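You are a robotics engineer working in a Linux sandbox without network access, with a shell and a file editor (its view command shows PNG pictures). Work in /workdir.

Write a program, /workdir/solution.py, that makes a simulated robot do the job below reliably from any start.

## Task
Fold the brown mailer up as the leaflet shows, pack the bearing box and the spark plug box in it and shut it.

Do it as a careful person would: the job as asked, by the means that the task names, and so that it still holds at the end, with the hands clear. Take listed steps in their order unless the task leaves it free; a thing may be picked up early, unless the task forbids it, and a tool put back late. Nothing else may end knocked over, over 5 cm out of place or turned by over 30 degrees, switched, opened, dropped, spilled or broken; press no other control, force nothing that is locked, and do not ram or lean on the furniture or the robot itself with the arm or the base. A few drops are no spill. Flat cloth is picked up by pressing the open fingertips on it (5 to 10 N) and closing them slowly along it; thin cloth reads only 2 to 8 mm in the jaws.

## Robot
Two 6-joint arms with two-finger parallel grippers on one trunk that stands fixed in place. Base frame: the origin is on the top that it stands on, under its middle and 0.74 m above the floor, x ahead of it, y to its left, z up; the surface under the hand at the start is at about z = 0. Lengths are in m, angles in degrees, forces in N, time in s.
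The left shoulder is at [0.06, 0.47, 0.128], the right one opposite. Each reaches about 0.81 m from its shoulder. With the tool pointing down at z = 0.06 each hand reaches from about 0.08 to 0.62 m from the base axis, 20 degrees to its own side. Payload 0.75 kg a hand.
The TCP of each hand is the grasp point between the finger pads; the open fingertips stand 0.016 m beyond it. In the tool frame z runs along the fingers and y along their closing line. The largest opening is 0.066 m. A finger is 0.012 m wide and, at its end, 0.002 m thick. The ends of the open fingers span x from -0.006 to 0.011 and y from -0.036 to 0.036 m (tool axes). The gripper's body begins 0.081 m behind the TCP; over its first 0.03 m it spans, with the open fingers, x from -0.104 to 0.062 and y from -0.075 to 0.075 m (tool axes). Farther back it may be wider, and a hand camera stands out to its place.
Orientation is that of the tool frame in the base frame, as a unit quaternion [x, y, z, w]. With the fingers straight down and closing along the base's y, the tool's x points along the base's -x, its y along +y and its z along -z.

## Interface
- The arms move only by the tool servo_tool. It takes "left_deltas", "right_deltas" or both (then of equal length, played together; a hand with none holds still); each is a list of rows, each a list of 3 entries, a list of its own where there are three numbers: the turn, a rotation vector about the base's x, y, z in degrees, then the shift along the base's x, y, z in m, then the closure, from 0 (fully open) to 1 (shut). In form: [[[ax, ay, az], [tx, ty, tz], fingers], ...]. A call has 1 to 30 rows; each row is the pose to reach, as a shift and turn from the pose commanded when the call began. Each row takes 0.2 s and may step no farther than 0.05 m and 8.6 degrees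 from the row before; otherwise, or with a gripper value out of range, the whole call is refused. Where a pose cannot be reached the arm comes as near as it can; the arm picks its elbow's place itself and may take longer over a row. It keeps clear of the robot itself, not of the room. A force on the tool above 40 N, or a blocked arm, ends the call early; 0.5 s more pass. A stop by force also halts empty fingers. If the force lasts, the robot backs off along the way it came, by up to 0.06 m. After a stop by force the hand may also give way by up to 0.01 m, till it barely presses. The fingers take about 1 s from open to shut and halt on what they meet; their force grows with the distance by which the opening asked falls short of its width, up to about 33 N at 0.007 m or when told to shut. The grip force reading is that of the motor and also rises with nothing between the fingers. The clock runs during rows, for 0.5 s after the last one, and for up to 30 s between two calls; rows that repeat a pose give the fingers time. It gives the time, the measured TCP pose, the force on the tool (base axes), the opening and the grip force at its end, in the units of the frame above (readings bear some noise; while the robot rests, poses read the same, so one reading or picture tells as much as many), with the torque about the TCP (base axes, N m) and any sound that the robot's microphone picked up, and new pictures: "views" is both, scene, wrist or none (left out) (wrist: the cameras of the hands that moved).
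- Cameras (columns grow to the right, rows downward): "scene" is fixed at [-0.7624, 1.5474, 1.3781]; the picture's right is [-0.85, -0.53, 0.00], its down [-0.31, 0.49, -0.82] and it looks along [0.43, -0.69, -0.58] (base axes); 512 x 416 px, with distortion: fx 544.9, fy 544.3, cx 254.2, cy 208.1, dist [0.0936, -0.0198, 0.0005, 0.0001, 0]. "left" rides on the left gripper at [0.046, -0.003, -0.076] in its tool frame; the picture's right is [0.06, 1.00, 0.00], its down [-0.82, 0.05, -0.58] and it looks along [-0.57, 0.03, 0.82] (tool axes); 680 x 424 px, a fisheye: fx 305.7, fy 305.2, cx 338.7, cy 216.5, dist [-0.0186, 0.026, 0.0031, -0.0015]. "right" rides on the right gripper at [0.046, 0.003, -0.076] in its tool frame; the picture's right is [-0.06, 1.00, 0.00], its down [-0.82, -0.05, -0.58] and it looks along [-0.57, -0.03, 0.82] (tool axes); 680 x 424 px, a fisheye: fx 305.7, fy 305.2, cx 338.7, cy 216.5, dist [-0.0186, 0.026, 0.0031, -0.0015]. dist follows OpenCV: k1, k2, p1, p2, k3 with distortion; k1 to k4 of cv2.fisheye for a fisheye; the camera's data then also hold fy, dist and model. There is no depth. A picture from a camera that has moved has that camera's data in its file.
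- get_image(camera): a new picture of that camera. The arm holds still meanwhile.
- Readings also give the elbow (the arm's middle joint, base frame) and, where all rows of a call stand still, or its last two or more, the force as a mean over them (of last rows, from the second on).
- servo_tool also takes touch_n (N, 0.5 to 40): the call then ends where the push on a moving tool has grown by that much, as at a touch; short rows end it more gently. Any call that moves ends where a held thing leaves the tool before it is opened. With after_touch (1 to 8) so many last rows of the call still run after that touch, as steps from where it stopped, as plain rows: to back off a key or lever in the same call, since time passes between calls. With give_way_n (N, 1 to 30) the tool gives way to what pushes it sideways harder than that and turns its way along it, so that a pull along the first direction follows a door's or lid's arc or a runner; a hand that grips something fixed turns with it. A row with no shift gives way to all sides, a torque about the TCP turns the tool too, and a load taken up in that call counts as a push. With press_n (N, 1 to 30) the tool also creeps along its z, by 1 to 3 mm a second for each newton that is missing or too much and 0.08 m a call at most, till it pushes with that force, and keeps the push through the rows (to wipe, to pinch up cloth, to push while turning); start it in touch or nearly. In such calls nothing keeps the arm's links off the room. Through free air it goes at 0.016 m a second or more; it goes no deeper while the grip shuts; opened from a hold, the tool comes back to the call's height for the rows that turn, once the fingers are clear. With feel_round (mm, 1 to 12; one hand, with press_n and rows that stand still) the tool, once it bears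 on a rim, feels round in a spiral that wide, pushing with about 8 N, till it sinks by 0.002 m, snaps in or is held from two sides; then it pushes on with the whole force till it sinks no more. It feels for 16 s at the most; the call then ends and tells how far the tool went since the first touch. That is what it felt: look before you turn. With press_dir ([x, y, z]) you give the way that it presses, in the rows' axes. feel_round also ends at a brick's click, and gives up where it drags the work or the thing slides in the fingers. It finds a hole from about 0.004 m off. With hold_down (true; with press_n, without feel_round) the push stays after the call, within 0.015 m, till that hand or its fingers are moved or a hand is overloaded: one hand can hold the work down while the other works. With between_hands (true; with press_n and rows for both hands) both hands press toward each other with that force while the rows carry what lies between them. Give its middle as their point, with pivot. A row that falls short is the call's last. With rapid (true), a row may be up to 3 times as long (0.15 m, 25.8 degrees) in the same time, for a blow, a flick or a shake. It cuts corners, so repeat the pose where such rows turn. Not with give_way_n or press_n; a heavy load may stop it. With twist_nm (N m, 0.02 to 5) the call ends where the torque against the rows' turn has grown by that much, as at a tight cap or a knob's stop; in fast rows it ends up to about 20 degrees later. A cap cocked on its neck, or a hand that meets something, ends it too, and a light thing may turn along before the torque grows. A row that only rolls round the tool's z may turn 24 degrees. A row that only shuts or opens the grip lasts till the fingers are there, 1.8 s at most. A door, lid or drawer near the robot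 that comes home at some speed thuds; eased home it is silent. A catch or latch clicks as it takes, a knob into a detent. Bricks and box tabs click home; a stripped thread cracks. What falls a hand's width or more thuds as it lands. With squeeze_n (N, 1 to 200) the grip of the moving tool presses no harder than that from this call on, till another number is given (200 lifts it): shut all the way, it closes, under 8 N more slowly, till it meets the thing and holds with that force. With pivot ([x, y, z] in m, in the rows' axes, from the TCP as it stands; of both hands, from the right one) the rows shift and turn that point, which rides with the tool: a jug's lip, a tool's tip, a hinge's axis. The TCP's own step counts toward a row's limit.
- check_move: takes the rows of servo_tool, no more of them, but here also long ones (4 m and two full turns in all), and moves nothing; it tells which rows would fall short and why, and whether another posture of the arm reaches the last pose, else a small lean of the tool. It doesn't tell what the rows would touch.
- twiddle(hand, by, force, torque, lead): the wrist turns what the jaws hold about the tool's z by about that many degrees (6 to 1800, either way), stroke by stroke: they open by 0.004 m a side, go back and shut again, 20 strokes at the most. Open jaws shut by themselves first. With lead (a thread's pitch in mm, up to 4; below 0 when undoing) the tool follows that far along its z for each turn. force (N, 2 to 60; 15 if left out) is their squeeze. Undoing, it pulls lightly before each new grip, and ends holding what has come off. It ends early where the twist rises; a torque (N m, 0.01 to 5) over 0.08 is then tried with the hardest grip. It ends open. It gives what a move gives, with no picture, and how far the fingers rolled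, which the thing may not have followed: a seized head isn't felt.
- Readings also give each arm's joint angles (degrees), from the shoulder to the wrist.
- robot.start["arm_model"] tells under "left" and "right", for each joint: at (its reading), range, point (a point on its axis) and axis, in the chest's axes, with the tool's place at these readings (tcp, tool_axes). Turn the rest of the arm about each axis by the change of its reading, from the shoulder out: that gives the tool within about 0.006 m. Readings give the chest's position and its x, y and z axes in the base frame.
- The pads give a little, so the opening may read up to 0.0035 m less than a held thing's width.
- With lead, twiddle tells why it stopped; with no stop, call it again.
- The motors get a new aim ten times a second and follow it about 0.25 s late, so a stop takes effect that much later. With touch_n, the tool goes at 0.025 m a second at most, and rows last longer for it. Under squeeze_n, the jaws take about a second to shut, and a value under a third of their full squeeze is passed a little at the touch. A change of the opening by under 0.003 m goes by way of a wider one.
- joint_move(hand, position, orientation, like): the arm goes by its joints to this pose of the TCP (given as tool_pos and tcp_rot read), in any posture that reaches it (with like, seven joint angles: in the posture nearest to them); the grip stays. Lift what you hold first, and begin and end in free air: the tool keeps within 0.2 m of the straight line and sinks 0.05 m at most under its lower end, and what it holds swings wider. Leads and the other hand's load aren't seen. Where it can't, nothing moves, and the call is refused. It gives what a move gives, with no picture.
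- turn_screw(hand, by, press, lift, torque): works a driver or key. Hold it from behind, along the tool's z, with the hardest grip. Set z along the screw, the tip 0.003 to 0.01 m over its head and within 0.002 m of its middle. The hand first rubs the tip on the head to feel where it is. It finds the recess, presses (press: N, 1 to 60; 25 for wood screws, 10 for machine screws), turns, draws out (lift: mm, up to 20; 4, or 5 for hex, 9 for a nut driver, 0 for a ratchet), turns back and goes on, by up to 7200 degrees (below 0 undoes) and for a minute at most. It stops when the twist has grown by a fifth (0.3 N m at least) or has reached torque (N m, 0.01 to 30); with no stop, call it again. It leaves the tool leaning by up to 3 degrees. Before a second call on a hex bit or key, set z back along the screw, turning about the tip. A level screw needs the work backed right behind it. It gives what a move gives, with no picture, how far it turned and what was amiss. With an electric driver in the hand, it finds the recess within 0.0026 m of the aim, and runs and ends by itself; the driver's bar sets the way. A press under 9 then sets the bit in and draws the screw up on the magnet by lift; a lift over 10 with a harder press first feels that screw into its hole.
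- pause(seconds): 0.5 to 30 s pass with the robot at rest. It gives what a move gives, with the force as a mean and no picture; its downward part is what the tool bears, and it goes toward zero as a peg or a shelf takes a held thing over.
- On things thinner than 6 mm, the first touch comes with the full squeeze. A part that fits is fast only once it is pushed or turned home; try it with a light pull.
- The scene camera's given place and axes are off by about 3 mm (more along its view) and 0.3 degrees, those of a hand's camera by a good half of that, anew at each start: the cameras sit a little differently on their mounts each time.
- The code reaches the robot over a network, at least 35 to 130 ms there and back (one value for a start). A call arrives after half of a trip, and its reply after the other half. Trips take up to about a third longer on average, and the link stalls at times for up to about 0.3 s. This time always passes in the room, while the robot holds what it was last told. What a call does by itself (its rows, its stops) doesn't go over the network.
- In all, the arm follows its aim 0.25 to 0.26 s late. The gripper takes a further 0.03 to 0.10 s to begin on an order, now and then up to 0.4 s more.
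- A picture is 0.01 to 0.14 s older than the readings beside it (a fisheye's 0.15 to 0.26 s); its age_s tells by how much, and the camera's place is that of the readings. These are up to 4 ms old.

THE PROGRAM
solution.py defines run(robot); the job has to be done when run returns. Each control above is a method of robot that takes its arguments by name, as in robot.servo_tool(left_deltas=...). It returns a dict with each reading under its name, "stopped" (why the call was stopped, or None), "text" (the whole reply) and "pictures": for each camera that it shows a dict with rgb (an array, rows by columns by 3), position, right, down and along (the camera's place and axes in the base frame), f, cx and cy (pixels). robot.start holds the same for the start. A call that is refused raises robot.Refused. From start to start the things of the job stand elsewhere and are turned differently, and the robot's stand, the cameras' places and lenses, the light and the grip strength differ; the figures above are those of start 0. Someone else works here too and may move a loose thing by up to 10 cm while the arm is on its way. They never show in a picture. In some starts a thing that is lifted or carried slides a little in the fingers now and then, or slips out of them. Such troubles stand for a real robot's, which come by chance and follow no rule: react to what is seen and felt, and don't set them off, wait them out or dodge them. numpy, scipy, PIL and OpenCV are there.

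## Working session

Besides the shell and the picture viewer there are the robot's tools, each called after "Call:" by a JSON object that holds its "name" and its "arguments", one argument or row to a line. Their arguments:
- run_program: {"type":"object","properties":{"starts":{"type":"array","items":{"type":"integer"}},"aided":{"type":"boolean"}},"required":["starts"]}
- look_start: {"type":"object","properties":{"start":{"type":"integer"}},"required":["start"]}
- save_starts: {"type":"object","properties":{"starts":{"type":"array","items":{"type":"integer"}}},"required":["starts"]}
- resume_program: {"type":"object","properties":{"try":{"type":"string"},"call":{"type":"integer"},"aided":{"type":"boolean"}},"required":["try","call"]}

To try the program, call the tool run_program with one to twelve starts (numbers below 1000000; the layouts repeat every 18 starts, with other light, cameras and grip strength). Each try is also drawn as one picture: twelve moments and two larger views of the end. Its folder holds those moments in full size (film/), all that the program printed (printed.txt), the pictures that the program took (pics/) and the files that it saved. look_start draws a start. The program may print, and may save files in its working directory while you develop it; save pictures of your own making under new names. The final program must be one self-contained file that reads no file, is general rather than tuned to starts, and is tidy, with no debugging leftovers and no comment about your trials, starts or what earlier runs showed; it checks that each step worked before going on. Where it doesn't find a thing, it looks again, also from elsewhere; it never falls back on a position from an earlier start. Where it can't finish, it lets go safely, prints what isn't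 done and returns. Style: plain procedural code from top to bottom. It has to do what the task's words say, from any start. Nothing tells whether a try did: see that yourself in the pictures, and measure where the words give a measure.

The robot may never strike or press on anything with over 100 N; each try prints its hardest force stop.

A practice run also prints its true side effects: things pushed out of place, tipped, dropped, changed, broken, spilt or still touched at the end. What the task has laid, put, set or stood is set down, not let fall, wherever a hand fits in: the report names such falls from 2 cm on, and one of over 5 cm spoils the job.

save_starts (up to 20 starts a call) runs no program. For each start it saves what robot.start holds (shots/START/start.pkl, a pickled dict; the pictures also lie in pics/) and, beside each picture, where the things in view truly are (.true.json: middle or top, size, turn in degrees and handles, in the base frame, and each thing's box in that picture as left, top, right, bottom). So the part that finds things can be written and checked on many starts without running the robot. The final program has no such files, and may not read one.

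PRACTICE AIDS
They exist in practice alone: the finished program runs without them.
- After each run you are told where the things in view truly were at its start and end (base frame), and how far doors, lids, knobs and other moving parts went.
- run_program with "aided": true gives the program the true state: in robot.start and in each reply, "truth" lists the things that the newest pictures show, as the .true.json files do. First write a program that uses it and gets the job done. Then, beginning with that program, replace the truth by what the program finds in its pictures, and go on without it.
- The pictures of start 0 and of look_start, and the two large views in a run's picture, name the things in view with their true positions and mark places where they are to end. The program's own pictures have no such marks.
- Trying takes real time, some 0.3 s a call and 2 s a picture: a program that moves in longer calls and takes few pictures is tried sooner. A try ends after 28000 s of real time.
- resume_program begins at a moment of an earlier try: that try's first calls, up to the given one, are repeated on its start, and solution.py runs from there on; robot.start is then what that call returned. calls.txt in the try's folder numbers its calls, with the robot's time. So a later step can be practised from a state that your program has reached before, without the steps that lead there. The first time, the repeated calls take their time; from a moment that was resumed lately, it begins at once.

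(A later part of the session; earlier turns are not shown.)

```bash
cd /workdir && cat src/30_sight.py src/32_mailer_sight.py src/33_box_sight.py src/35_look.py
```

```text
# ---------------------------------------------------------------- pictures

FINGER_OUTLINE = np.array([(10.6, 46, 1), (9.1, 33, 16), (-1.2, 33, 16), (-7.4, 34.9, 1)]) / 1000    # an open fingertip
BENCH_COLOUR = np.array([0.85, 1.0, 0.95])     # its red, green and blue in white light


def project(picture, pose, points):
    """The pixels at which a hand's camera with this pose sees points."""
    x, y, z = np.moveaxis((points - pose[:3, 3]) @ pose[:3, :3], -1, 0)
    side = np.hypot(x, y) + 1e-12
    angle = np.minimum(np.arctan2(side, z), 1.6)
    scale = angle * np.polyval([*picture["dist"][::-1], 1], angle ** 2) / side
    return np.stack([picture["f"] * x * scale + picture["cx"], picture["fy"] * y * scale + picture["cy"]], axis=-1)


def blurred(image, width):
    return cv2.GaussianBlur(np.float32(image), (0, 0), width)


def balance_for(rgb):
    """The gains that take a camera's colour cast out of its pictures and make the green bench as bright as 100."""
    pixels = blurred(rgb, 2).reshape(-1, 3) + 4
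    pixels = pixels[(pixels[:, 1] > 50) & (pixels[:, 1] > 0.92 * pixels[:, 2])]
    red = pixels[:, 0] / pixels[:, 1]
    return 100 * BENCH_COLOUR / np.median(pixels[red < np.percentile(red, 3) * 1.06], axis=0)


def box_coloured(colours):
    """For each box, the pixels that have its colour: blue for the bearing, yellow for the spark plug."""
    red, green, blue = np.moveaxis(np.log(colours), -1, 0)
    return {"bearing box": (blue - green > 0.16) & (blue - red > 0.3),
            "spark plug box": (green - blue > 0.42 + red - green) & (np.abs(red - green - 0.07) < 0.18) & (green > np.log(35))}


def sort_pixels(picture):
    """Add to a picture its colours, and for each pixel a vote: 1 for card, 0 where the robot or a box is in the way, else -1."""
    colours = (blurred(picture["rgb"], 0.8) + 4) * np.float32(S[picture["camera"]]["balance"])
    red, green, blue = np.moveaxis(np.log(blurred(colours, 0.8)), -1, 0)
    red, yellow, light = red - green, green - blue, np.log(colours.mean(axis=2))
    card = (red + 0.5 * yellow > 0.15) & (red > 0.06 + 0.12 * yellow) & (red < yellow + 0.12) & (yellow < 0.65)
    hidden = np.uint8((light < np.log(68)) & (red > -0.1) & ~card)
    hidden = cv2.morphologyEx(cv2.medianBlur(hidden, 5), cv2.MORPH_OPEN, np.ones((5, 5)))
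    ring = 0.052 * np.array([(np.cos(a), np.sin(a), 0) for a in np.arange(12) * np.pi / 6])
    for z in np.arange(0, 0.3, 0.03):          # the mast
        outline = project(picture, picture["pose"], np.vstack([ring + Z * z, ring + Z * (z + 0.03)]))
        cv2.fillConvexPoly(hidden, cv2.convexHull(np.int32(outline)), 1)
    for name in BOXES.keys() & S.keys():
        cv2.fillConvexPoly(hidden, np.int32(box_outline(name, S[name], picture, 0.005)), 1)
        if in_mailer(S[name]):                 # it may have moved along with the mailer
            hidden |= cv2.dilate(np.uint8(box_coloured(colours)[name]), np.ones((3, 3)))
    picture.update(colours=colours, light=light, red=colours[..., 0] - colours[..., 1],
                   votes=np.float32(np.where(card, 1, np.where(hidden, 0, -1))))
    return picture


def sample(image, pixels):
    return cv2.remap(image, np.float32(pixels), None, cv2.INTER_LINEAR)


def normals_of(pixels, ahead):
    along = ahead - pixels
    return along[:, ::-1] * (1, -1) / (np.linalg.norm(along, axis=1, keepdims=True) + 1e-9)


def across(image, pixels, normals, steps):
    """For each pixel, a row of the image's values along its normal."""
    return sample(image, pixels[:, None] + normals[:, None] * np.asarray(steps)[:, None])


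def peaks(strength, steps):
    """For each row of strength, the step at which it peaks and the peak's height."""
    height = strength.max(axis=1)
    near = np.abs(np.arange(len(steps)) - strength.argmax(axis=1)[:, None]) < 5
    weight = near * np.maximum(strength - 0.5 * height[:, None], 0) + 1e-12
    return weight @ steps / weight.sum(axis=1), height


def fit(misses, begin, likely, spread, tolerance, rounds=3):
    """The values near begin that make misses(values) small, with little regard for those beyond the tolerance.
    spread tells how far each may well lie from its likely value."""
    values, steps = np.array(begin, float), np.diag(spread)[spread > 0]
    first = misses(values)
    J = np.array([misses(values + 1e-3 * step) - first for step in steps]) / 1e-3
    for k in range(rounds):
        miss_now = misses(values) if k else first
        weighted = J / (1 + (miss_now / tolerance) ** 2)
        off = (values - likely)[spread > 0] / spread[spread > 0]
        values -= np.linalg.solve(weighted @ J.T + np.eye(len(J)), weighted @ miss_now + off) @ steps
    return values


def fit_mount(hand, pictures):
    """Correct the place of a hand's camera by where it sees the fingertips, which are dark in every picture."""
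    brightest = blurred(np.max([picture["rgb"].mean(axis=2) for picture in pictures], axis=0), 0.7)
    outlines = (FINGER_OUTLINE, FINGER_OUTLINE[::-1] * (1, -1, 1))
    points, ahead = (np.concatenate([np.linspace(a + (b - a) * begin, a + (b - a) * (begin + 0.6), 10)
                                     for outline in outlines for a, b in zip(outline, outline[1:])]) for begin in (0.2, 0.21))
    shift = np.zeros(3)

    def seen(shift, points):
        return project(pictures[0], frame(p=shift) @ S[hand]["mount"], points)

    for reach in (16, 8, 3):
        pixels, steps = seen(shift, points), np.arange(-reach, reach + 0.1, 0.5)
        normals = normals_of(pixels, seen(shift, ahead))
        inside, outside = (across(brightest, pixels, normals, steps + side) for side in (1, -1))
        found = pixels + normals * peaks(outside - inside, steps)[0][:, None]
        shift = fit(lambda shift: ((seen(shift, points) - found) * normals).sum(axis=1), shift, 0, np.full(3, 0.003), reach / 4)
    S[hand]["mount"] = frame(p=shift) @ S[hand]["mount"]


# ---------------------------------------------------------------- the mailer in pictures
# A guess is one array: the mailer's x, y and turn, its flaps' angles, and corrections to each picture's joint angles.

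FLAPS = list(PANELS)[1:]
ANGLES = slice(3, 3 + len(FLAPS))


def list_edges():
    """Points along all outlines, each with its panel's number, the way out and the length that it stands for."""
    rows = []
    for number, (_, _, _, outline) in enumerate(PANELS.values()):
        outline = np.array(outline, float)
        sense = np.sign(cv2.contourArea(np.float32(outline), True))
        for a, b in zip(outline, np.roll(outline, -1, axis=0)):
            count = int(np.linalg.norm(b - a) / 7.01)
            rows += [(number, *a + (b - a) * (k + 0.5) / count, *unit(b - a)[::-1] * (sense, -sense))
                     for k in range(count)]
    rows = np.array(rows)
    return rows[:, 0].astype(int), np.insert(rows[:, 1:3], 2, CARD / 2, axis=1), np.insert(rows[:, 3:], 2, 0, axis=1)


def draw_blank():
    """The flat blank at two dots a millimetre, each dot holding its panel's number."""
    chart = np.full((1200, 1200), 255, np.uint8)
    for number, (_, _, _, outline) in enumerate(PANELS.values()):
        cv2.fillPoly(chart, [np.int32(np.round(np.multiply(outline, 2) + 600))], number)
    return chart


EDGE_PANEL, EDGE_POINT, EDGE_OUT = list_edges()
CHART = draw_blank()
OUTLINES = [np.concatenate([np.linspace((*a, CARD / 2), (*b, CARD / 2), int(np.hypot(*np.subtract(a, b)) / 30) + 1, False)
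                            for a, b in zip(outline, outline[1:] + outline[:1])]) for _, _, _, outline in PANELS.values()]


def panel_at(points):
    """The numbers of the panels at these points (mm) of the flat blank."""
    u, v = np.moveaxis(np.clip(2 * points[..., :2] + 600.5, 0, 1199).astype(int), -1, 0)
    return CHART[v, u]


def guess_now(pictures):
    M = S["M"]
    return np.r_[M[:2, 3], np.arctan2(M[1, 0], M[0, 0]), [S["angles"][flap] for flap in FLAPS], np.zeros(6 * len(pictures))]


def gap_of(guess):
    """By how many degrees the lid stands open."""
    return 180 - guess[ANGLES] @ np.isin(FLAPS, ("back wall", "lid"))


def lying_at(x, y, heading):
    return frame(turn(Z * heading), (x, y, 0))


def in_mailer(T):
    return np.abs(apply(inverse(S["M"]), T[:3, 3])[:2] / (0.09, 0.06)).max() < 1


def note_place(M):
    """Keep where the mailer now lies. What is in it has moved along."""
    for name in BOXES.keys() & S.keys():
        if in_mailer(S[name]):
            S[name] = M @ inverse(S["M"]) @ S[name]
    S["M"] = M


def unfold_guess(pictures, guess):
    """The panels' frames and the cameras' poses in the mailer's frame (mm)."""
    cameras = []
    for picture, correction in zip(pictures, guess[ANGLES.stop:].reshape(-1, 6)):
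        arm = S[picture["camera"]]
        pose = forward(arm, picture["q"] + arm["offset"] + correction)[0] @ arm["mount"]
        cameras.append(inverse(lying_at(*guess[:3])) @ pose)
        cameras[-1][:3, 3] *= 1000
    return np.array(list(panel_frames(dict(zip(FLAPS, guess[ANGLES]))).values())), cameras


def moved_with(frames, points):
    return np.einsum("nij,nj->ni", frames[:, :3, :3], points) + frames[:, :3, 3]


def first_hit(frames, eye, points):
    """How far (mm) beyond each point the ray from the eye through it first meets card."""
    begin = np.einsum("kji,kj->ki", frames[:, :3, :3], eye - frames[:, :3, 3])[:, None]
    rays = (points - eye) @ frames[:, :3, :3]
    share = (np.array([0.3, CARD - 0.3])[:, None, None] - begin[..., 2]) / (rays[..., 2] + 1e-9)
    hit = (panel_at(begin[..., :2] + share[..., None] * rays[..., :2]) == np.arange(len(frames))[:, None]) & (share > 0)
    return (np.where(hit, share, 9).min(axis=(0, 1)) - 1) * np.linalg.norm(points - eye, axis=1)


def visible_edges(picture, frames, camera):
    """The edges that should show in a picture, where card ends or hides card that lies farther off."""
    T, eye = frames[EDGE_PANEL], camera[:3, 3]
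    middle, out = moved_with(T, EDGE_POINT), np.einsum("nij,nj->ni", T[:, :3, :3], EDGE_OUT)
    along = np.cross(T[:, :3, 2], out)
    aside = np.cross(along, middle - eye)
    aside *= (np.sign((aside * out).sum(axis=1)) / np.linalg.norm(aside, axis=1))[:, None]
    flat = EDGE_POINT + np.outer(np.sign((aside * T[:, :3, 2]).sum(axis=1)), Z * CARD / 2)
    points = moved_with(T, flat)
    before, behind = first_hit(frames, eye, np.vstack([points - 0.7 * aside, points + 2.5 * aside])).reshape(2, -1)
    keep = (before > -9) & (behind > 9)
    pixels, ahead, beside = project(picture, camera, np.array([points, points + along, points + aside])[:, keep])
    normals = normals_of(pixels, ahead)
    normals *= np.sign(((beside - pixels) * normals).sum(axis=1))[:, None]
    return dict(panel=EDGE_PANEL[keep], flat=flat[keep], pixels=pixels, normals=normals, alone=behind[keep] > 300,
                length=7 * np.linalg.norm(ahead - pixels, axis=1))


def covered(picture, frames, camera):
    """The votes of the pixels that the mailer should cover."""
    mask = np.zeros(picture["votes"].shape, np.uint8)
    pixels = project(picture, camera, np.concatenate([apply(T, outline) for T, outline in zip(frames, OUTLINES)]))
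    for outline in np.split(np.int32(8 * pixels), np.cumsum([len(outline) for outline in OUTLINES])[:-1]):
        cv2.fillPoly(mask, [outline], 1, shift=3)
    return picture["votes"][mask > 0]


def shading_steps(picture, edges, steps):
    """How sharply the light changes, within card, at these steps across each edge."""
    lights, votes = ([across(picture[key], edges["pixels"], edges["normals"], steps + side * width) for side in (-1, 1)]
                     for key, width in (("light", 1.5), ("votes", 3)))
    return np.abs(lights[0] - lights[1]) * (np.minimum(*votes) > 0.5)


def merit(pictures, guess, with_edges):
    """How well a guess explains the pictures, in pixels."""
    frames, cameras = unfold_guess(pictures, guess)
    total = 1000 * min(gap_of(guess) + 2, 0)   # the lid cannot sink into the mailer
    for picture, camera in zip(pictures, cameras):
        total += covered(picture, frames, camera).sum()
        if with_edges:
            edges = visible_edges(picture, frames, camera)
            sharp = shading_steps(picture, edges, np.array([-3, -1.5, 0, 1.5])).max(axis=1)
            total += 8 * ((np.minimum(sharp / 0.2, 1) - 0.4) * (sharp > 0) * edges["length"] * ~edges["alone"]).sum()
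    return total


def best_of(pictures, guess, changes, with_edges=False):
    return max((guess + change for change in changes), key=lambda guess: merit(pictures, guess, with_edges))


def climb(pictures, guess, ways, sizes):
    """Shift a guess along these ways, in ever smaller steps, while it covers more card."""
    best = merit(pictures, guess, False)
    for size in sizes:
        for way in [*ways] * 2:
            for step in (size * way, -size * way):
                while (better := merit(pictures, guess + step, False)) > best:
                    guess, best = guess + step, better
    return guess


def match_edges(picture, frames, camera, reach):
    """The visible edges with the pixels at which they are found, and the trust put in each."""
    edges, steps = visible_edges(picture, frames, camera), np.arange(-reach, reach + 0.1, 0.5)
    red, votes = ([across(picture[key], edges["pixels"], edges["normals"], steps + side * width) for side in (-1, 1)]
                  for key, width in (("red", 1), ("votes", 3.5)))
    ends = (red[0] - red[1]) / 20 * (votes[0] > 0.5) * (votes[1] < -0.5)
    strength = np.where(edges["alone"][:, None], ends, shading_steps(picture, edges, steps) * 2)
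    off, height = peaks(strength * np.exp(-0.5 * (steps / reach) ** 2), steps)
    edges.update(found=edges["pixels"] + edges["normals"] * off[:, None], off=off,
                 trust=(height > 0.2) * np.where(edges["alone"], 0.6, 0.2))
    return edges


def refine(pictures, guess, likely, spread, reaches):
    """Fit a guess to the edges found within each of these reaches (pixels) in turn."""
    def misses(guess):
        frames, cameras = unfold_guess(pictures, guess)
        return np.concatenate([
            ((project(picture, camera, moved_with(frames[edges["panel"]], edges["flat"])) - edges["found"])
             * edges["normals"]).sum(axis=1) * edges["trust"] for picture, camera, edges in zip(pictures, cameras, matches)])

    for reach in reaches:
        frames, cameras = unfold_guess(pictures, guess)
        matches = [match_edges(picture, frames, camera, reach) for picture, camera in zip(pictures, cameras)]
        guess = fit(misses, guess, likely, spread, reach / 8)
    return guess, matches


def placing_ways(guess):
    """Changes of a guess by a millimetre, or by as much turn about the blank's middle."""
    ways = np.zeros((3, len(guess)))
    middle = turn(Z * guess[2]) @ MIDDLE
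    ways[:, :3] = np.array([(1, 0, 0), (0, 1, 0), (6 * middle[1], -6 * middle[0], 6)]) / 1000
    return ways


def search_widely(pictures, guess, turns):
    """The best place for the mailer, from seeds all over the bench in front of the robot."""
    seeds = []
    for heading in guess[2] + np.radians(turns):
        places = [np.r_[np.subtract((x, y), (turn(Z * heading) @ MIDDLE)[:2]), heading, guess[3:]]
                  for x in np.arange(0.05, 0.4, 0.06) for y in np.arange(-0.18, 0.2, 0.06)]
        seed = best_of(pictures, 0, places)
        seeds.append(climb(pictures, seed, placing_ways(seed), (20, 8)))
    return best_of(pictures, 0, seeds)


def place_camera(picture):
    """Where the camera of a picture of the flat blank was, however far off its arm's readings are."""
    likely = guess_now([picture])
    spread = np.r_[np.zeros(ANGLES.stop), np.radians([3, 2, 2, 3, 3, 3])]
    guess = climb([picture], likely, np.diag(spread)[ANGLES.stop:], (0.6, 0.3, 0.15))
    guess, (edges,) = refine([picture], guess, likely, 3 * spread, (24, 16, 10, 6, 3, 3))
    picture["seen from"] = unfold_guess([picture], guess)[1][0]
    return ((edges["trust"] > 0) & (np.abs(edges["off"]) < 1)).sum() > max(50, 0.8 * (edges["trust"] > 0).sum())


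def locate_blank(pictures):
    S["M"] = lying_at(0, 0, 0)
    S["M"] = lying_at(*search_widely(pictures, guess_now(pictures), np.arange(0, 360, 30))[:3])
    return any(map(place_camera, pictures))


def fit_offsets(pictures):
    """Find how far each joint's reading is off, and where the blank lies, from pictures taken in different postures.
    Tell whether the pictures agree."""
    marks = np.array([(u, v, 0) for u in (-100, 100) for v in (-60, 140)])

    def misses(values):
        found = []
        for picture in pictures:
            arm, offset = S[picture["camera"]], values[3:].reshape(2, 6)[HANDS.index(picture["camera"])]
            camera = forward(arm, picture["q"] + offset)[0] @ arm["mount"]
            found.append(1000 * apply(inverse(camera) @ lying_at(*values[:3]), marks / 1000)
                         - apply(inverse(picture["seen from"]), marks))
        return np.ravel(found) / 2

    values = likely = np.r_[guess_now([])[:3], np.zeros(12)]
    for tolerance in (20, 5, 2):
        values = fit(misses, values, likely, np.r_[0.1, 0.1, 0.3, np.radians([1.2, 1, 1, 2.5, 2.5, 2.5] * 2)], tolerance)
    if np.abs(misses(values)).max() > 2.5:
        return False
    S["M"] = lying_at(*values[:3])
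    for hand, offset in zip(HANDS, values[3:].reshape(2, 6)):
        S[hand]["offset"] = offset
        S[hand]["goal"] = forward(S[hand], S[hand]["wanted"] + offset)[0]
    return True


def bending_way(guess, changes):
    way = np.zeros(len(guess))
    way[ANGLES] = [changes.get(flap, 0) for flap in FLAPS]
    return way


def scan_flaps(pictures, guess, flaps, changes, doubt):
    """Try these changes (degrees) on each flap in turn: with the flaps that hang on it, and with those turning back."""
    for flap in flaps:
        angle = guess[ANGLES][FLAPS.index(flap)]
        child = next((other for other in flaps if PANELS[other][0] == flap and "ear" not in other), None)
        for counter in (0, 1.5) if child else (0,):
            way = bending_way(guess, {flap: 1, child: -counter})
            tried = [change for change in changes if -20 * (PANELS[flap][0] != "base") - 1 < angle + change < 130]
            change = max(tried + [0], key=lambda change: merit(pictures, guess + change * way, True) - doubt * abs(change) ** 0.7)
            guess, angle = guess + change * way, angle + change
    return guess


def fit_mailer(pictures, guess, moved):
    """Fit the mailer, starting from a guess. Keep the result and say so if it agrees with the pictures."""
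    frames = unfold_guess([], guess)[0]
    tilted = [flap for flap, T in zip(FLAPS, frames[1:]) if T[2, 2] < 0.998]
    loose = [flap for flap in FLAPS if flap not in S["fast"] and (flap in tilted or flap in moved and "top" not in flap)]
    guess = scan_flaps(pictures, guess, [flap for flap in loose if flap in moved], np.arange(-96, 97, 6), 15)
    guess = climb(pictures, guess, placing_ways(guess), (4, 2))
    guess = scan_flaps(pictures, guess, loose, (-14, -8, -4, 4, 8, 14), 30)
    spread = np.r_[0.02, 0.02, 0.1, [6.0 * (flap in loose) for flap in FLAPS], np.full(6 * len(pictures), 0.004)]
    guess, matches = refine(pictures, guess, guess, spread, (10, 6, 4, 3))
    if gap_of(guess) < 15:                     # only its outline tells a shut lid from one that is ajar
        guess = best_of(pictures, guess, [bending_way(guess, {"lid": gap_of(guess) - gap}) for gap in (0, 8, 11, 14)])
    frames, cameras = unfold_guess(pictures, guess)
    votes = np.concatenate([covered(picture, frames, camera) for picture, camera in zip(pictures, cameras)])
    close = np.concatenate([np.abs(edges["off"][edges["alone"] & (edges["trust"] > 0)]) < 1.2 for edges in matches])
    if (votes < 0).sum() > 0.07 * (votes > 0).sum() or close.sum() < max(50 * len(pictures), 0.8 * len(close)):
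        return False
    note_place(lying_at(*guess[:3]))
    S["angles"] = dict(zip(FLAPS, guess[ANGLES]))
    return True


def follow_mailer(pictures, expected):
    guess = guess_now(pictures)
    hoped = bending_way(guess, {flap: angle - S["angles"][flap] for flap, angle in expected.items()})
    guess = climb(pictures, guess + hoped, placing_ways(guess), (8, 3))
    if hoped.any():
        guess = best_of(pictures, guess, np.outer(np.arange(-1, 0.35, 0.1), hoped), True)
    return fit_mailer(pictures, guess, expected)


def recover_mailer(pictures, expected):
    """Seek the mailer all over the bench."""
    guess = guess_now(pictures)
    hoped = bending_way(guess, {flap: angle - S["angles"][flap] for flap, angle in expected.items()})
    guess = best_of(pictures, 0, [search_widely(pictures, guess + share * hoped, np.arange(-60, 61, 30)) for share in (0, 1)])
    guess = scan_flaps(pictures, guess, [flap for flap in expected if flap not in S["fast"]], np.arange(-96, 97, 8), 40)
    return fit_mailer(pictures, climb(pictures, guess, placing_ways(guess), (8, 3)), expected)


# ---------------------------------------------------------------- the two boxes in pictures

BOXES = {"bearing box": np.array([0.052, 0.052, 0.018]), "spark plug box": np.array([0.088, 0.024, 0.021])}


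def box_corners(name, T, margin=0):
    corners = np.array([(x, y, z) for z in (0, 1) for x in (-0.5, 0.5) for y in (-0.5, 0.5)])
    return apply(T, corners * (BOXES[name] + np.multiply(margin, (2, 2, 1))))


def box_outline(name, T, picture, margin=0):
    return cv2.convexHull(np.float32(project(picture, picture["pose"], box_corners(name, T, margin))))


def patches_of(name, picture):
    """The outlines of what has this box's colour."""
    coloured = box_coloured(picture["colours"])[name]
    patches = []
    for glare in (np.inf, 170, 140, 115):       # what is brighter than this may have had its colour washed out
        mask = np.uint8(coloured | (picture["colours"][..., 1] > glare))
        mask = cv2.morphologyEx(cv2.medianBlur(mask, 3), cv2.MORPH_CLOSE, np.ones((7, 7)))
        for outline in cv2.findContours(mask, cv2.RETR_EXTERNAL, cv2.CHAIN_APPROX_SIMPLE)[0]:
            x, y, width, height = cv2.boundingRect(outline)
            if 350 < cv2.contourArea(outline) < 4 * coloured[y:y + height, x:x + width].sum():
                patches.append(cv2.convexHull(np.float32(outline)))
    return patches


def point_under(picture, pixel, height):
    """The point at this height that shows at a pixel."""
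    lens = np.array([(picture["f"], 0, picture["cx"]), (0, picture["fy"], picture["cy"]), (0, 0, 1)])
    flat = cv2.fisheye.undistortPoints(np.reshape(pixel, (1, 1, 2)).astype(float), lens, np.array(picture["dist"]))
    ray = picture["pose"][:3, :3] @ [*flat.ravel(), 1]
    return picture["pose"][:3, 3] + ray * (height - picture["pose"][2, 3]) / min(ray[2], -1e-3)


def fit_box(name, picture, patch):
    """The pose at which a box looks most like a patch, and the share of their pixels that the two have in common."""
    def unlike(values):
        outline = box_outline(name, lying_at(*values * (0.001, 0.001, 0.03)), picture)
        common = cv2.intersectConvexConvex(outline, patch)[0]
        return -common / (cv2.contourArea(outline) + cv2.contourArea(patch) - common)

    x, y, _ = 1000 * point_under(picture, cv2.minAreaRect(patch)[0], BOXES[name][2] / 2)
    if not (-150 < x < 480 and abs(y) < 580):
        return 0, None
    begin = min((np.array([x, y, heading]) for heading in range(0, 105, 5)), key=unlike)
    best = minimize(unlike, begin, method="Nelder-Mead",
                    options=dict(initial_simplex=begin + 3 * np.eye(4, 3), xatol=0.1, fatol=1e-3))
    return -best.fun, lying_at(*best.x * (0.001, 0.001, 0.03))


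def find_box(name, pictures):
    """Note where a box lies if these pictures show all of it, and tell whether they do."""
    found = [(cv2.contourArea(patch), *fit_box(name, picture, patch))
             for picture in pictures for patch in patches_of(name, picture)]
    found = [option for option in found if option[1] > 0.8]
    if found:
        S[name] = max(found, key=lambda option: option[0] * option[1] ** 8)[2]
    return bool(found)


def shows_in_place(name, picture):
    """Whether a box's colour fills a good part of the place where it should be."""
    outline = box_outline(name, S[name], picture)
    return any(cv2.intersectConvexConvex(outline, patch)[0] > 0.4 * cv2.contourArea(outline) for patch in patches_of(name, picture))


# ---------------------------------------------------------------- looking

EYE = (0.15, 0.23, 0.27)                       # for the left hand; the right one mirrors it
VIEWS = [(EYE, 0), ((0.27, 0.25, 0.3), 15), ((0.12, 0.2, 0.33), -20)]
CALIBRATION_EYES = [(EYE, 0), ((0.29, 0.21, 0.22), 25), ((0.2, 0.22, 0.17), -35), ((0.12, 0.2, 0.21), 40)]
BOX_VIEWS = [((0.13, 0.28, 0.3), (0.25, 0.3, 0)), ((0.22, 0.26, 0.3), (0.05, 0.28, 0)), (EYE, (0.25, 0.02, 0)),
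             ((0.2, 0.38, 0.28), (0.3, 0.42, 0)), ((0.16, 0.2, 0.3), (0.02, 0.14, 0))]


def own_side(hand, point):
    return np.multiply(point, (1, -SIDE[hand], 1))


def viewing(hand, eye, target, roll=0):
    """The tool's pose when its camera looks from eye at target."""
    along = unit(target - eye)
    down = unit(Z - along * along[2])
    R = np.column_stack([np.cross(down, along), down, along]) @ turn(Z * np.radians(roll) * SIDE[hand])
    return frame(R, eye) @ inverse(S[hand]["mount"])


def take_pictures(eye, targets, roll=0):
    """A picture by each hand's camera, from this eye on its own side, toward its target."""
    poses = [viewing(hand, own_side(hand, eye), target, roll) for hand, target in zip(HANDS, targets)]
    play({hand: route(hand, pose, OPEN_WIDTH) for hand, pose in zip(HANDS, poses)}, rest=1)
    return [photograph(hand) for hand in HANDS]


def photograph(hand):
    picture = S["robot"].get_image(camera=hand)["pictures"][hand]
    S[hand].setdefault("balance", balance_for(picture["rgb"]))
    return sort_pixels(dict(picture, camera=hand, q=S[hand]["q"], pose=where(hand) @ S[hand]["mount"]))


def look(expected=None, spot=(0, 10, 30)):
    """Measure where the mailer lies and how its flaps stand. Those in expected have just been moved to about these angles."""
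    for eye, roll in VIEWS:
        pictures = take_pictures(eye, [apply(S["M"], np.divide(spot, 1000))] * 2, roll)
        if follow_mailer(pictures, expected or {}) or recover_mailer(pictures, expected or {}):
            return
    if not recover_mailer(pictures, dict(S["angles"])):
        raise Failed("the mailer is not seen in any shape that it should have")


def look_again():
    """Look, and doubt the flaps that were last worked on."""
    look({flap: S["angles"][flap] for flap in S["worked"]})


def calibrate():
    """Find the flat blank, and by it how far the arms' readings and the cameras' mounts are off."""
    for eye, roll in VIEWS * 2:
        if not locate_blank(take_pictures(eye, [X * 0.16] * 2, roll)):
            continue
        pictures = []
        for eye, roll in CALIBRATION_EYES:
            pictures += take_pictures(eye, [apply(S["M"], MIDDLE)] * 2, roll)
        for number, hand in enumerate(HANDS):
            fit_mount(hand, pictures[number::2])
        pictures = list(filter(place_camera, pictures))
        if len(pictures) > 5 and fit_offsets(pictures):
            return
    raise Failed("the flat mailer is not seen")


def find_boxes(names=BOXES):
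    missing = list(names)
    for eye, target in BOX_VIEWS:
        pictures = take_pictures(eye, [own_side(hand, target) for hand in HANDS])
        missing = [name for name in missing if not find_box(name, pictures)]
        if not missing:
            return
    raise Failed("not seen: the " + " and the ".join(missing))


def look_at_box(name, hand, just_put=False):
    picture = photograph(hand)
    if not (find_box(name, [picture]) or just_put and shows_in_place(name, picture)):
        find_boxes([name])
```

```bash
cd /workdir && cat src/40_hands.py; sed -n 1,380p src/50_job.py
```

```text
# ---------------------------------------------------------------- poses about the mailer (mm, degrees, its frame)

def other(hand):
    return HANDS[hand == "left"]


def pointing(hand, out, back, camera):
    """A tool pointing down whose body leans to the hand's own side and to the back.
    Its camera stands at a bearing from that side toward the back."""
    s, bearing = SIDE[hand], np.radians(camera)
    along = [-s * np.tan(np.radians(out)), -np.tan(np.radians(back)), -1]
    return tool_pose(np.zeros(3), along, np.array([s * np.cos(bearing), np.sin(bearing), 0]))[:3, :3]


def facing(out, lean, camera, pitch=0):
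    """A tool pointing down whose fingers close along out. It leans toward out and pitches away from its camera."""
    across = np.cross(Z, out)
    R = tool_pose(np.zeros(3), -out * np.tan(np.radians(lean)) - Z, across * np.sign(across @ camera))[:3, :3]
    return R @ turn(Y * np.radians(pitch))


def tip_at(point, R, toward=-Z, opening=0.0, base=None):
    """The pose whose fingertips reach just to this point in the direction toward."""
    half = np.array([5.75, opening * 500 + 2, 0])
    middle = np.asarray(point, float) - toward * (np.abs(toward @ R) @ half)
    return (S["M"] if base is None else base) @ frame(R, (middle - R @ [2.75, 0, 1000 * TIP]) / 1000)


def finger_at(point, R, side, opening):
    """The pose that has the end of the finger on this side at the point."""
    end = [2.75, np.sign(side @ R[:, 1]) * (opening * 500 + 1), 1000 * TIP]
    return S["M"] @ frame(R, (np.asarray(point, float) - R @ end) / 1000)


def backed(pose, by):
    return pose @ frame(p=-Z * by / 1000)


def above(hand, pose, height):
    """This far (mm) back from a pose, and not so near the arm's own foot that the elbow must lean back."""
    pose = backed(pose, height)
    away = (pose[:3, 3] - S[hand]["points"][0]) * (1, 1, 0)
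    return frame(p=unit(away) * max(0, 0.19 - np.linalg.norm(away)) * height / 100) @ pose


def raised(pose, by):
    return frame(p=Z * by / 1000) @ pose


def pushing(pose, force):
    """A stop at which the fingertips exert this force (N)."""
    return pose, S["M"][:3, :3] @ force


def flap_frame(flap, changes):
    """Where a flap lies when these angles differ from those last seen."""
    return panel_frames({**S["angles"], **changes})[flap]


def side_angles(hand, outer, top, inner):
    return {hand + " outer wall": outer, hand + " wall top": top, hand + " inner wall": inner}


def push_stop(flap, spot, changes, R, force, off=0):
    """The stop at which the shut fingertips push on a spot of a flap's outer face, or stand off it."""
    T = flap_frame(flap, changes)
    return pushing(tip_at(apply(T, [*spot, -off]), R, T[:3, 2]), T[:3, 2] * force)


def finger_stop(flap, spot, changes, R, side, opening, force, off=0):
    """The stop at which one of the open fingers pushes on a spot of a flap's outer face, or stands off it."""
    T = flap_frame(flap, changes)
    return (*pushing(finger_at(apply(T, [*spot, -off]), R, side, opening), T[:3, 2] * force), opening)


def hook_stop(flap, edge, out, changes, R, force, depth=18):
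    """The stop at which a finger reaches so deep under a flap's edge: on its pad, or with its end on the face."""
    T = flap_frame(flap, changes)
    way = R[:, 2] if R[:, 2] @ T[:3, 2] < 0 else T[:3, :3] @ -out
    opening = np.interp(T[2, 2], (0.3, 0.7), (0.03, 0.064))
    return (*pushing(finger_at(apply(T, [*edge, 0]) + way * depth, R, out, opening), T[:3, 2] * force), opening)


def wall_stop(hand, v, z, pitch, force=0, lean=0, opening=0.0095, u=94.8):
    """The stop at which the fingers straddle a side wall, the outer one at u, and press downward."""
    s = SIDE[hand]
    return pushing(finger_at((s * u, v, z), facing(s * X, lean, Y, pitch), s * X, opening), -Z * force)


def flap_grasp(hand, flap, spot, changes, slant):
    """The pose that has a flap of the lid between the fingers, which point toward the lid's crease and inward."""
    s, slant, T = SIDE[hand], np.radians(slant), flap_frame(flap, changes)
    R = T[:3, :3] @ tool_pose(np.zeros(3), [-s * np.sin(slant), -np.cos(slant), 0], s * X)[:3, :3]
    return S["M"] @ frame(R, (apply(T, [*spot, CARD / 2]) - R @ [2.75, 0, 1000 * TIP]) / 1000)


# ---------------------------------------------------------------- holding the mailer and letting go

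def hold_down(hand, point, R, force=18, opening=0.0):
    pose = tip_at(point, R, opening=opening)
    travel(hand, backed(pose, 100), opening)
    move(hand, backed(pose, 10), step=0.015)
    settle(hand)
    move(hand, pose, pushing(pose, -Z * force), step=0.003)


def hold_base(hand):
    hold_down(hand, (27 * SIDE[hand], 2, CARD), pointing(hand, 19, -18, 98))


def hold_flat_side(hand):
    hold_down(hand, (150 * SIDE[hand], 0, CARD), pointing(hand, 44, 0, 0), opening=0.064)


def let_go(hand, by=100):
    pose = S[hand]["goal"]
    play({hand: fill(hand, [pose, raised(pose, 8)], 0.004)})
    move(hand, backed(raised(pose, 8), by), step=0.02)


def hold_wall(hand):
    """Pinch this hand's finished side wall and press it on the bench."""
    pose = wall_stop(hand, -25, 44, 16)[0]
    travel(hand, raised(pose, 76), 0.04)
    move(hand, pose, step=0.012)
    settle(hand)
    move(hand, pose, opening=0.0, rest=4)
    move(hand, pushing(pose, -Z * 10), step=0.003)


def release_wall(hand):
    pose = S[hand]["goal"]
    move(hand, pose)
    move(hand, pose, opening=0.035, rest=4)
    move(hand, raised(pose, 75), step=0.015)


def step_away(hand, way, by):
    move(hand, frame(p=S["M"][:3, :3] @ unit(way) * by / 1000) @ S[hand]["goal"], step=0.008)


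def withdraw():
    """Slacken both hands, part their fingers and draw them back out of the work."""
    for hand in HANDS:
        start_afresh(hand)
    for hand in HANDS:
        for way in (partial(above, hand), raised):
            pose = raised(S[hand]["goal"], 4)
            try:
                move(hand, pose, step=0.002, opening=S[hand]["opening"])
                move(hand, pose, opening=min(max(S[hand]["opening"] + 0.01, 0.025), OPEN_WIDTH), rest=3)
                move(hand, way(pose, 110 if pose[2, 3] < 0.16 else 50 * (pose[2, 3] < 0.22)), step=0.012)
                break
            except Failed as trouble:
                print("drawing back:", trouble)


# ---------------------------------------------------------------- moving the blank

SPOTS = [("inner wall", 175, 0), ("inner wall", 205, 0), ("back ear", 118, 85), ("front ear", 118, -85),
         ("lid wing", 108, 180), ("tuck flap", 40, 258), ("front wall", 45, -92)]


def flat_spots():
    """Spots (m) to press on, where card still lies on the bench."""
    frames = panel_frames(S["angles"])
    spots = np.array([apply(frames[flap if flap in frames else f"{hand} {flap}"], (u * SIDE[hand], v, 0))
                      for flap, u, v in SPOTS for hand in HANDS])
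    return spots[spots[:, 2] < 8] * (0.001, 0.001, 0)


def facing_away(x, y):
    """The mailer at this place with its lid away from the robot."""
    return frame(turn(-Z * np.pi / 2), (x, y, 0))


def off_by(goal):
    return (np.linalg.norm(apply(goal, MIDDLE) - apply(S["M"], MIDDLE)),
            turn_vector(goal[:3, :3] @ S["M"][:3, :3].T)[2])


def lies_near(goal, reach, degrees):
    distance, angle = off_by(goal)
    return distance < reach and abs(angle) < np.radians(degrees)


def may_press(hand, points):
    """Whether a hand can press at these points, clear of the mast, its own foot and the other arm."""
    x, y = points[:, 0], -SIDE[hand] * points[:, 1]
    return ((y > np.interp(x, (0.17, 0.22), (0.085, -0.07))) & (-0.02 < x) & (x < 0.33)
            & (np.hypot(x, y) > 0.135) & (np.hypot(x - 0.06, y - 0.47) > 0.235))


def stays_on_card(way, track):
    """For each point of its track, whether a fingertip is still on the blank if it slips ahead by a third of its way."""
    steps = [step @ T[:3, :3] for T, step in zip(way, np.diff(track, axis=0, prepend=track[:1]))]
    slipped = apply(inverse(way[0]), track[0]) + np.cumsum(steps, axis=0) / 3
    return panel_at(1000 * slipped) < len(PANELS)


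def slide_blank(goal):
    """One stroke toward goal, with a fingertip of each hand pressed on the blank."""
    distance, angle = off_by(goal)
    steps = [(t, 0) for t in np.linspace(0, 1, int(distance / 0.008) + 2)]
    steps += [(1, t) for t in np.linspace(0, 1, int(abs(angle) / 0.04) + 2)]
    begin, end = apply(S["M"], MIDDLE), apply(goal, MIDDLE)
    way = []
    for shift, swing in steps:
        R = turn(Z * angle * swing * 1.05) @ S["M"][:3, :3]
        way.append(frame(R, begin + (end - begin) * shift * 1.05 - R @ MIDDLE))
    options = []
    for left, right in permutations(np.array([apply(T, flat_spots()) for T in way]).swapaxes(0, 1), 2):
        fine = may_press("left", left) & may_press("right", right) & (left[:, 1] - right[:, 1] > 0.16)
        fine &= stays_on_card(way, left) & stays_on_card(way, right)
        options.append(([*fine, False].index(False), -abs(np.linalg.norm(left[0] - right[0]) - 0.34), left, right))
    count, _, *tracks = max(options, key=lambda option: option[:2], default=(0, 0))
    if count < 2:
        raise Failed("the blank lies where the hands cannot move it")
    tracks = dict(zip(HANDS, tracks))

    def over(hand, k, height):
        return tip_at(Z * height, pointing(hand, 12, 0, 100), base=frame(goal[:3, :3], tracks[hand][k]))

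    def go(rows, height, step, force=0):
        play({hand: fill(hand, [(over(hand, k, height), -Z * force) for k in rows], step) for hand in HANDS})

    play({hand: route(hand, over(hand, 0, 60), 0.0) for hand in HANDS})
    go([0], 11, 0.012)
    go([0], CARD, 0.003, 6)
    go(range(count), CARD, 0.02, 6)
    go([count - 1], 15, 0.004)
    go([count - 1], 60, 0.02)
    S["M"] = way[count - 1]
    look()


def place(x, y):
    goal = facing_away(x, y)
    for _ in range(12):
        if lies_near(goal, 0.015, 5):
            return
        slide_blank(goal)
    raise Failed("the blank does not come to its place")


def put_back(goal):
    """Should the mailer have been shifted, draw it back by a finished side wall."""
    if not lies_near(goal, 0.022, 6):
        hand = max(filter(locked, HANDS), key=lambda hand: abs(apply(S["M"], X * SIDE[hand] * 0.09)[1]))
        hold_wall(hand)
        pose = S[hand]["goal"]
        move(hand, pose, goal @ inverse(S["M"]) @ pose, step=0.006)
        note_place(goal)
        release_wall(hand)
        look()


# ---------------------------------------------------------------- front and back walls, ears

def lies_flat(flap, edge):
    return apply(flap_frame(flap, {}), [*edge, 0])[2] < 18


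def lay_finger(hand, flap, edge, out, R):
    """Lay a finger beside a flap's edge, lower than that or on the bench. Gives the pose in which it is under the edge."""
    point = apply(flap_frame(flap, {}), [*edge, 0])
    point[2] = max(point[2] - 20, 4)

    def at(beyond, up=0):
        return finger_at(point + out * beyond + Z * up, R, out, 0.064)

    travel(hand, at(20, 66), 0.064)
    move(hand, at(20, 6), step=0.012)
    settle(hand)
    move(hand, at(14), step=0.005)
    return at(-18)


def prise_lid(edge, out):
    """Push a finger against the flat lid's cut edge and bend the lid up by friction."""
    def at(bend, beyond, across=0, along=0):
        T = panel_frames({"back wall": bend})["back wall"]
        pose = finger_at(apply(T, [*edge, 0] + out * (beyond + 1)), facing(out, 5 - bend / 3, X), out, 0.06)
        return pushing(pose, T[:3, :3] @ (Z * across - out * along))

    travel("right", raised(at(0, 7)[0], 70), 0.06)
    move("right", raised(at(0, 7)[0], 7), step=0.012)
    settle("right")
    move("right", at(0, 7, -2), at(0, 0, -2, 2), at(0, 0, -2, 12), step=0.002)
    move("right", *[at(bend, 0, 2, 12) for bend in (7, 15, 25, 35, 45)], at(45, 0), at(45, 20), step=0.006)


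def start_back_wall():
    """Lift the lid by a corner, so that the blank can go farther out without meeting anything."""
    place(0.11, 0.05)
    hold_down("left", (8, 13, CARD), pointing("left", 19, -27, -88), 15)
    edge, out = (98, 216.5), unit([0.33, 0.944, 0])
    R, spot = facing(out, 40, X), np.add(edge, -24 * out[:2])

    def at(wall, lid, force):
        return finger_stop("lid", spot, {"back wall": wall, "lid": lid}, R, out, 0.064, force)

    if lies_flat("lid", edge):
        prise_lid(edge, out)
    move("right", lay_finger("right", "lid", edge, out, R), step=0.005)
    move("right", *[at(wall, 17, 3) for wall in (0, 15, 30, 45, 60, 70) if wall > S["angles"]["back wall"] - 10], step=0.006)
    wait(5)
    move("right", at(50, 13, 1), at(30, 9, 0), step=0.008)
    step_away("right", out - 0.3 * Z, 40)
    move("right", raised(S["right"]["goal"], 60))
    let_go("left")
    look({"back wall": 30, "lid": 8})


def raise_front_wall():
    """Pressing the back wall down tips the blank like a seesaw, so that a finger gets under the front wall."""
    place(0.21, 0.05)
    edge, R = (-65, -119.5), facing(-Y, 38, X)

    def on_back_wall(change):
        T = flap_frame("back wall", {"back wall": S["angles"]["back wall"] + change})
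        return tip_at(apply(T, [27, 105, CARD]), pointing("right", 19, -18, 98), -T[:3, 2])

    def at(wall, force):
        return hook_stop("front wall", edge, -Y, {"front wall": wall}, R, force)

    under = lay_finger("left", "front wall", edge, -Y, R)
    tipped = lies_flat("front wall", edge)
    if tipped:
        travel("right", backed(on_back_wall(14), 70), 0.0)
        move("right", on_back_wall(14), step=0.012)
        settle("right")
        move("right", *map(on_back_wall, (0, -10, -20)), step=0.004)
    move("left", under, step=0.005)
    if tipped:
        move("right", *map(on_back_wall, (-10, 0, 14)), backed(on_back_wall(14), 30), step=0.005)
    hold_down("right", (-26, 21, CARD), pointing("right", 22, 20, 96))
    move("left", *[at(wall, 8) for wall in (40, 65, 90, 120, 150) if wall > S["angles"]["front wall"]], step=0.005)
    wait(12)
    move("left", at(120, 4), at(90, 0), at(65, 0), step=0.008)
    move("left", backed(S["left"]["goal"], 70))
    let_go("right")
    look({"front wall": 84})


def raise_back_wall():
    place(0.21, 0.07)
    hold_flat_side("right")
    upright, slanted = pointing("left", 20, 28, 86), pointing("left", 12, 32, 86)

    def drag(wall, lid, force, behind=8):
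        T = flap_frame("lid", {"back wall": wall, "lid": lid})
        way = upright[:, 2] if upright[:, 2] @ T[:3, 2] < 0 else T[:3, :3] @ unit([0.33, -0.944, 0])
        return pushing(tip_at(apply(T, [-104, 215, 0]) + way * 20 + Y * behind, upright, -Y), -Y * force)

    def on_lid(wall, lid, spot, R, force):
        return push_stop("lid", spot, {"back wall": wall, "lid": lid}, R, force)

    def on_wall(wall, force):
        return push_stop("back wall", (0, 110), {"back wall": wall}, slanted, force)

    wall, lid = S["angles"]["back wall"], S["angles"]["lid"]
    begin = drag(wall, lid, 0, 20)
    travel("left", backed(begin[0], 50), 0.0)
    move("left", begin, step=0.01)
    move("left", drag(wall + 2, lid + 8, 2), drag(max(wall + 4, 55), 26, 2), on_lid(80, 26, (-85, 190), upright, 2),
         on_lid(95, 18, (-50, 140), slanted, 3), on_wall(105, 5), on_wall(125, 5), on_wall(150, 7), step=0.007)
    wait(12)
    move("left", on_wall(130, 4), on_wall(110, 2), on_wall(90, 0), on_wall(70, 0), step=0.008)
    move("left", backed(S["left"]["goal"], 70))
    step_away("left", [-1, 0, 0.4], 170)
    let_go("right")
    look({"back wall": 86, "lid": 13})


def fold_ear(hand, end):
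    place(0.25, 0)
    s, ear, wall = SIDE[hand], f"{hand} {end} ear", end + " wall"
    hold_base(other(hand))
    first, last = np.array(((52, 20, 89), (53, -24, 89)) if end == "back" else ((52, -15, 120), (48, 15, 80)))
    begin, spot = S["angles"][ear], (127 * s, 74 if end == "back" else -74)

    def at(angle, force, off=0):
        R = pointing(hand, *first + (last - first) * np.clip((angle + 7) / 160, 0, 1))
        standing = np.interp(angle - begin, (0, 35), (S["angles"][wall], 85))
        return push_stop(ear, spot, {ear: angle, wall: standing}, R, force, off)

    travel(hand, backed(at(begin, 0, 14)[0], 70), 0.0)
    move(hand, at(begin, 0, 14), step=0.012)
    move(hand, *[at(angle, 3) for angle in np.linspace(begin + 7, 151, 11)], step=0.006)
    wait(5)
    move(hand, at(130, 1.5), at(110, 0), at(90, 0), at(72, 0), step=0.008)
    move(hand, backed(S[hand]["goal"], 80))
    let_go(other(hand))
    look({ear: 87, wall: 73})


def erect_front_wall(hand):
    """Folding the ears presses a wall outward: stand it up again."""
    hold_base(other(hand))
    poses = [push_stop("front wall", (75 * SIDE[hand], -100), {"front wall": angle}, pointing(hand, 12, -32, -80), 0)[0]
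             for angle in np.linspace(min(S["angles"]["front wall"], 75) - 20, 93, 4)]
    travel(hand, backed(poses[0], 70), 0.0)
    move(hand, poses[0], step=0.012)
    move(hand, *poses[1:-1], pushing(poses[-1], Y * 3), step=0.005, rest=15)
    move(hand, *poses[::-1], step=0.008)
    travel(hand, backed(poses[0], 70))
    let_go(other(hand))
    look({"front wall": 86})


def erect_back_wall(hand):
    """Take the lid by its foot to stand the wall up, and lean it back so that its wings are out of the sides' way."""
    hold_base(other(hand))

    def at(wall, lid):
        return flap_grasp(hand, "lid", (71 * SIDE[hand], 137), {"back wall": wall, "lid": lid}, 68)

    begin = at(S["angles"]["back wall"], S["angles"]["lid"])
    travel(hand, backed(begin, 105), 0.04)
    move(hand, begin, step=0.012)
    settle(hand)
    move(hand, begin, opening=0.001, rest=4)
    move(hand, pushing(at(93, -15), -Y * 4), step=0.003, rest=12)
    move(hand, at(89, -9), step=0.004, opening=0.008)
    move(hand, at(89, -9), opening=0.04, rest=3)
    move(hand, backed(at(89, -9), 105), step=0.015)
    let_go(other(hand))
    look({"back wall": 87, "lid": -6})


# ---------------------------------------------------------------- side walls

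def locked(hand):
    return hand + " outer wall" in S["fast"]


def hold_for_side(holder):
    if locked(holder):
        hold_wall(holder)
    else:
        hold_base(holder)


def release_for_side(holder):
    if locked(holder):
        release_wall(holder)
    else:
        let_go(holder)


def raise_side(hand):
    """The other hand takes the front wall and tilts the mailer back, so that a finger gets under the side."""
    s, flap, holder = SIDE[hand], hand + " inner wall", other(hand)
    edge, R = (227 * s, -30), facing(s * X, 38, -Y, 5)
    if lies_flat(flap, edge) and not locked(holder):
        place(0.25, 0)
    tilt = S["M"] @ hinge(X, Y * 0.0565, np.radians(-16)) @ inverse(S["M"])

    def on_front_wall(angle):
        return flap_grasp(holder, "front wall", (-22 * s, -92), {"front wall": angle}, 165)

    def at(outer, depth, force):
        return hook_stop(flap, edge, s * X, side_angles(hand, outer, 0.13 * outer, 0.13 * outer), R, force, depth)

    begin, upright = on_front_wall(S["angles"]["front wall"]), on_front_wall(90)
    travel(holder, backed(begin, 80), 0.04)
    move(holder, begin, step=0.012)
    settle(holder)
    move(holder, begin, opening=0.0, rest=4)
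    under = lay_finger(hand, flap, edge, s * X, R)
    if lies_flat(flap, edge):
        move(holder, upright, tilt @ upright, step=0.005)
    move(hand, under, step=0.005)
    move(holder, upright, pushing(upright, -Z * 10), step=0.004)
    for stop in (at(20, 22, 2), at(35, 24, 3), at(55, 26, 3), at(72, 30, 3), at(88, 34, 3)):
        move(hand, stop, step=0.006)
    wait(4)
    move(hand, at(72, 30, 1), at(55, 24, 0), at(38, 20, 0), step=0.008)
    move(hand, backed(S[hand]["goal"], 50), raised(backed(S[hand]["goal"], 80), 30), step=0.015)
    release_wall(holder)
    look({**side_angles(hand, 49, 2, 2), "front wall": 84})


def roll_side(hand):
    """With the inner of the open fingers, stand the side up and roll it over the ears."""
    s, flap = SIDE[hand], hand + " inner wall"

    def at(u, z, lean, pitch, force):
        return pushing(finger_at((s * u, -15, z), facing(s * X, lean, Y, pitch), -s * X, 0.04), -s * X * force)

    def on(top, inner, depth, force):
        return finger_stop(flap, (s * (163.2 + depth), -15), side_angles(hand, 90, top, inner),
                           facing(s * X, 15, Y, 12), -s * X, 0.04, force, 1)

    travel(hand, at(200, 120, 0, 0, 0)[0], 0.04)
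    move(hand, at(200, 80, 0, 0, 0), at(150, 82, 5, 5, 2), at(105, 85, 12, 10, 3), step=0.008)
    for stop in (on(10, 30, 17, 6), on(20, 35, 17, 12), on(40, 35, 17, 13), on(65, 35, 17, 13), on(92, 35, 17, 13)):
        move(hand, stop, step=0.003)
    wait(3)
    move(hand, on(88, 42, 30, 7), on(88, 50, 38, 6), step=0.003)


def curled(hand):
    return S["angles"][hand + " wall top"] + S["angles"][hand + " inner wall"] > 60


def catch_side(hand):
    """With the outer finger, stand up a side that has been rolled before and has sprung back."""
    s, flap = SIDE[hand], hand + " outer wall"

    def at(angle, force, off=1):
        lean, u = (np.interp(angle, (50, 90), ends) for ends in ((26, 15), (151, 144)))
        return finger_stop(flap, (s * u, -15), {flap: angle}, facing(s * X, lean, Y, 12), s * X, 0.04, force, off)

    begin = at(S["angles"][flap], 0, 12)
    travel(hand, backed(begin[0], 70), 0.04)
    move(hand, begin, step=0.01)
    move(hand, *[at(angle, 3) for angle in np.linspace(S["angles"][flap], 90, 4)], step=0.004)


def pinch_side(hand):
    """Shut the fingers low on the doubled wall, which draws its inner half upright."""
    def at(z, lean, opening):
        return (*wall_stop(hand, -15, z, 8, 3, lean, opening, 96), opening)

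    move(hand, at(21, 8, 0.034), at(14, 0, 0.034), step=0.003)
    for lean, opening in ((-3, 0.026), (-4, 0.02), (-4, 0.015), (-2, 0.011)):
        move(hand, at(14, lean, opening), step=0.003, rest=2)
    move(hand, wall_stop(hand, -15, 14, 8), opening=0.022, rest=3)


def press_tabs_home(hand):
    """Pinch the doubled wall and push it down till both tabs have clicked into their slots."""
    high, low = wall_stop(hand, -15, 30, 8)[0], wall_stop(hand, -15, 26, 8)[0]
```

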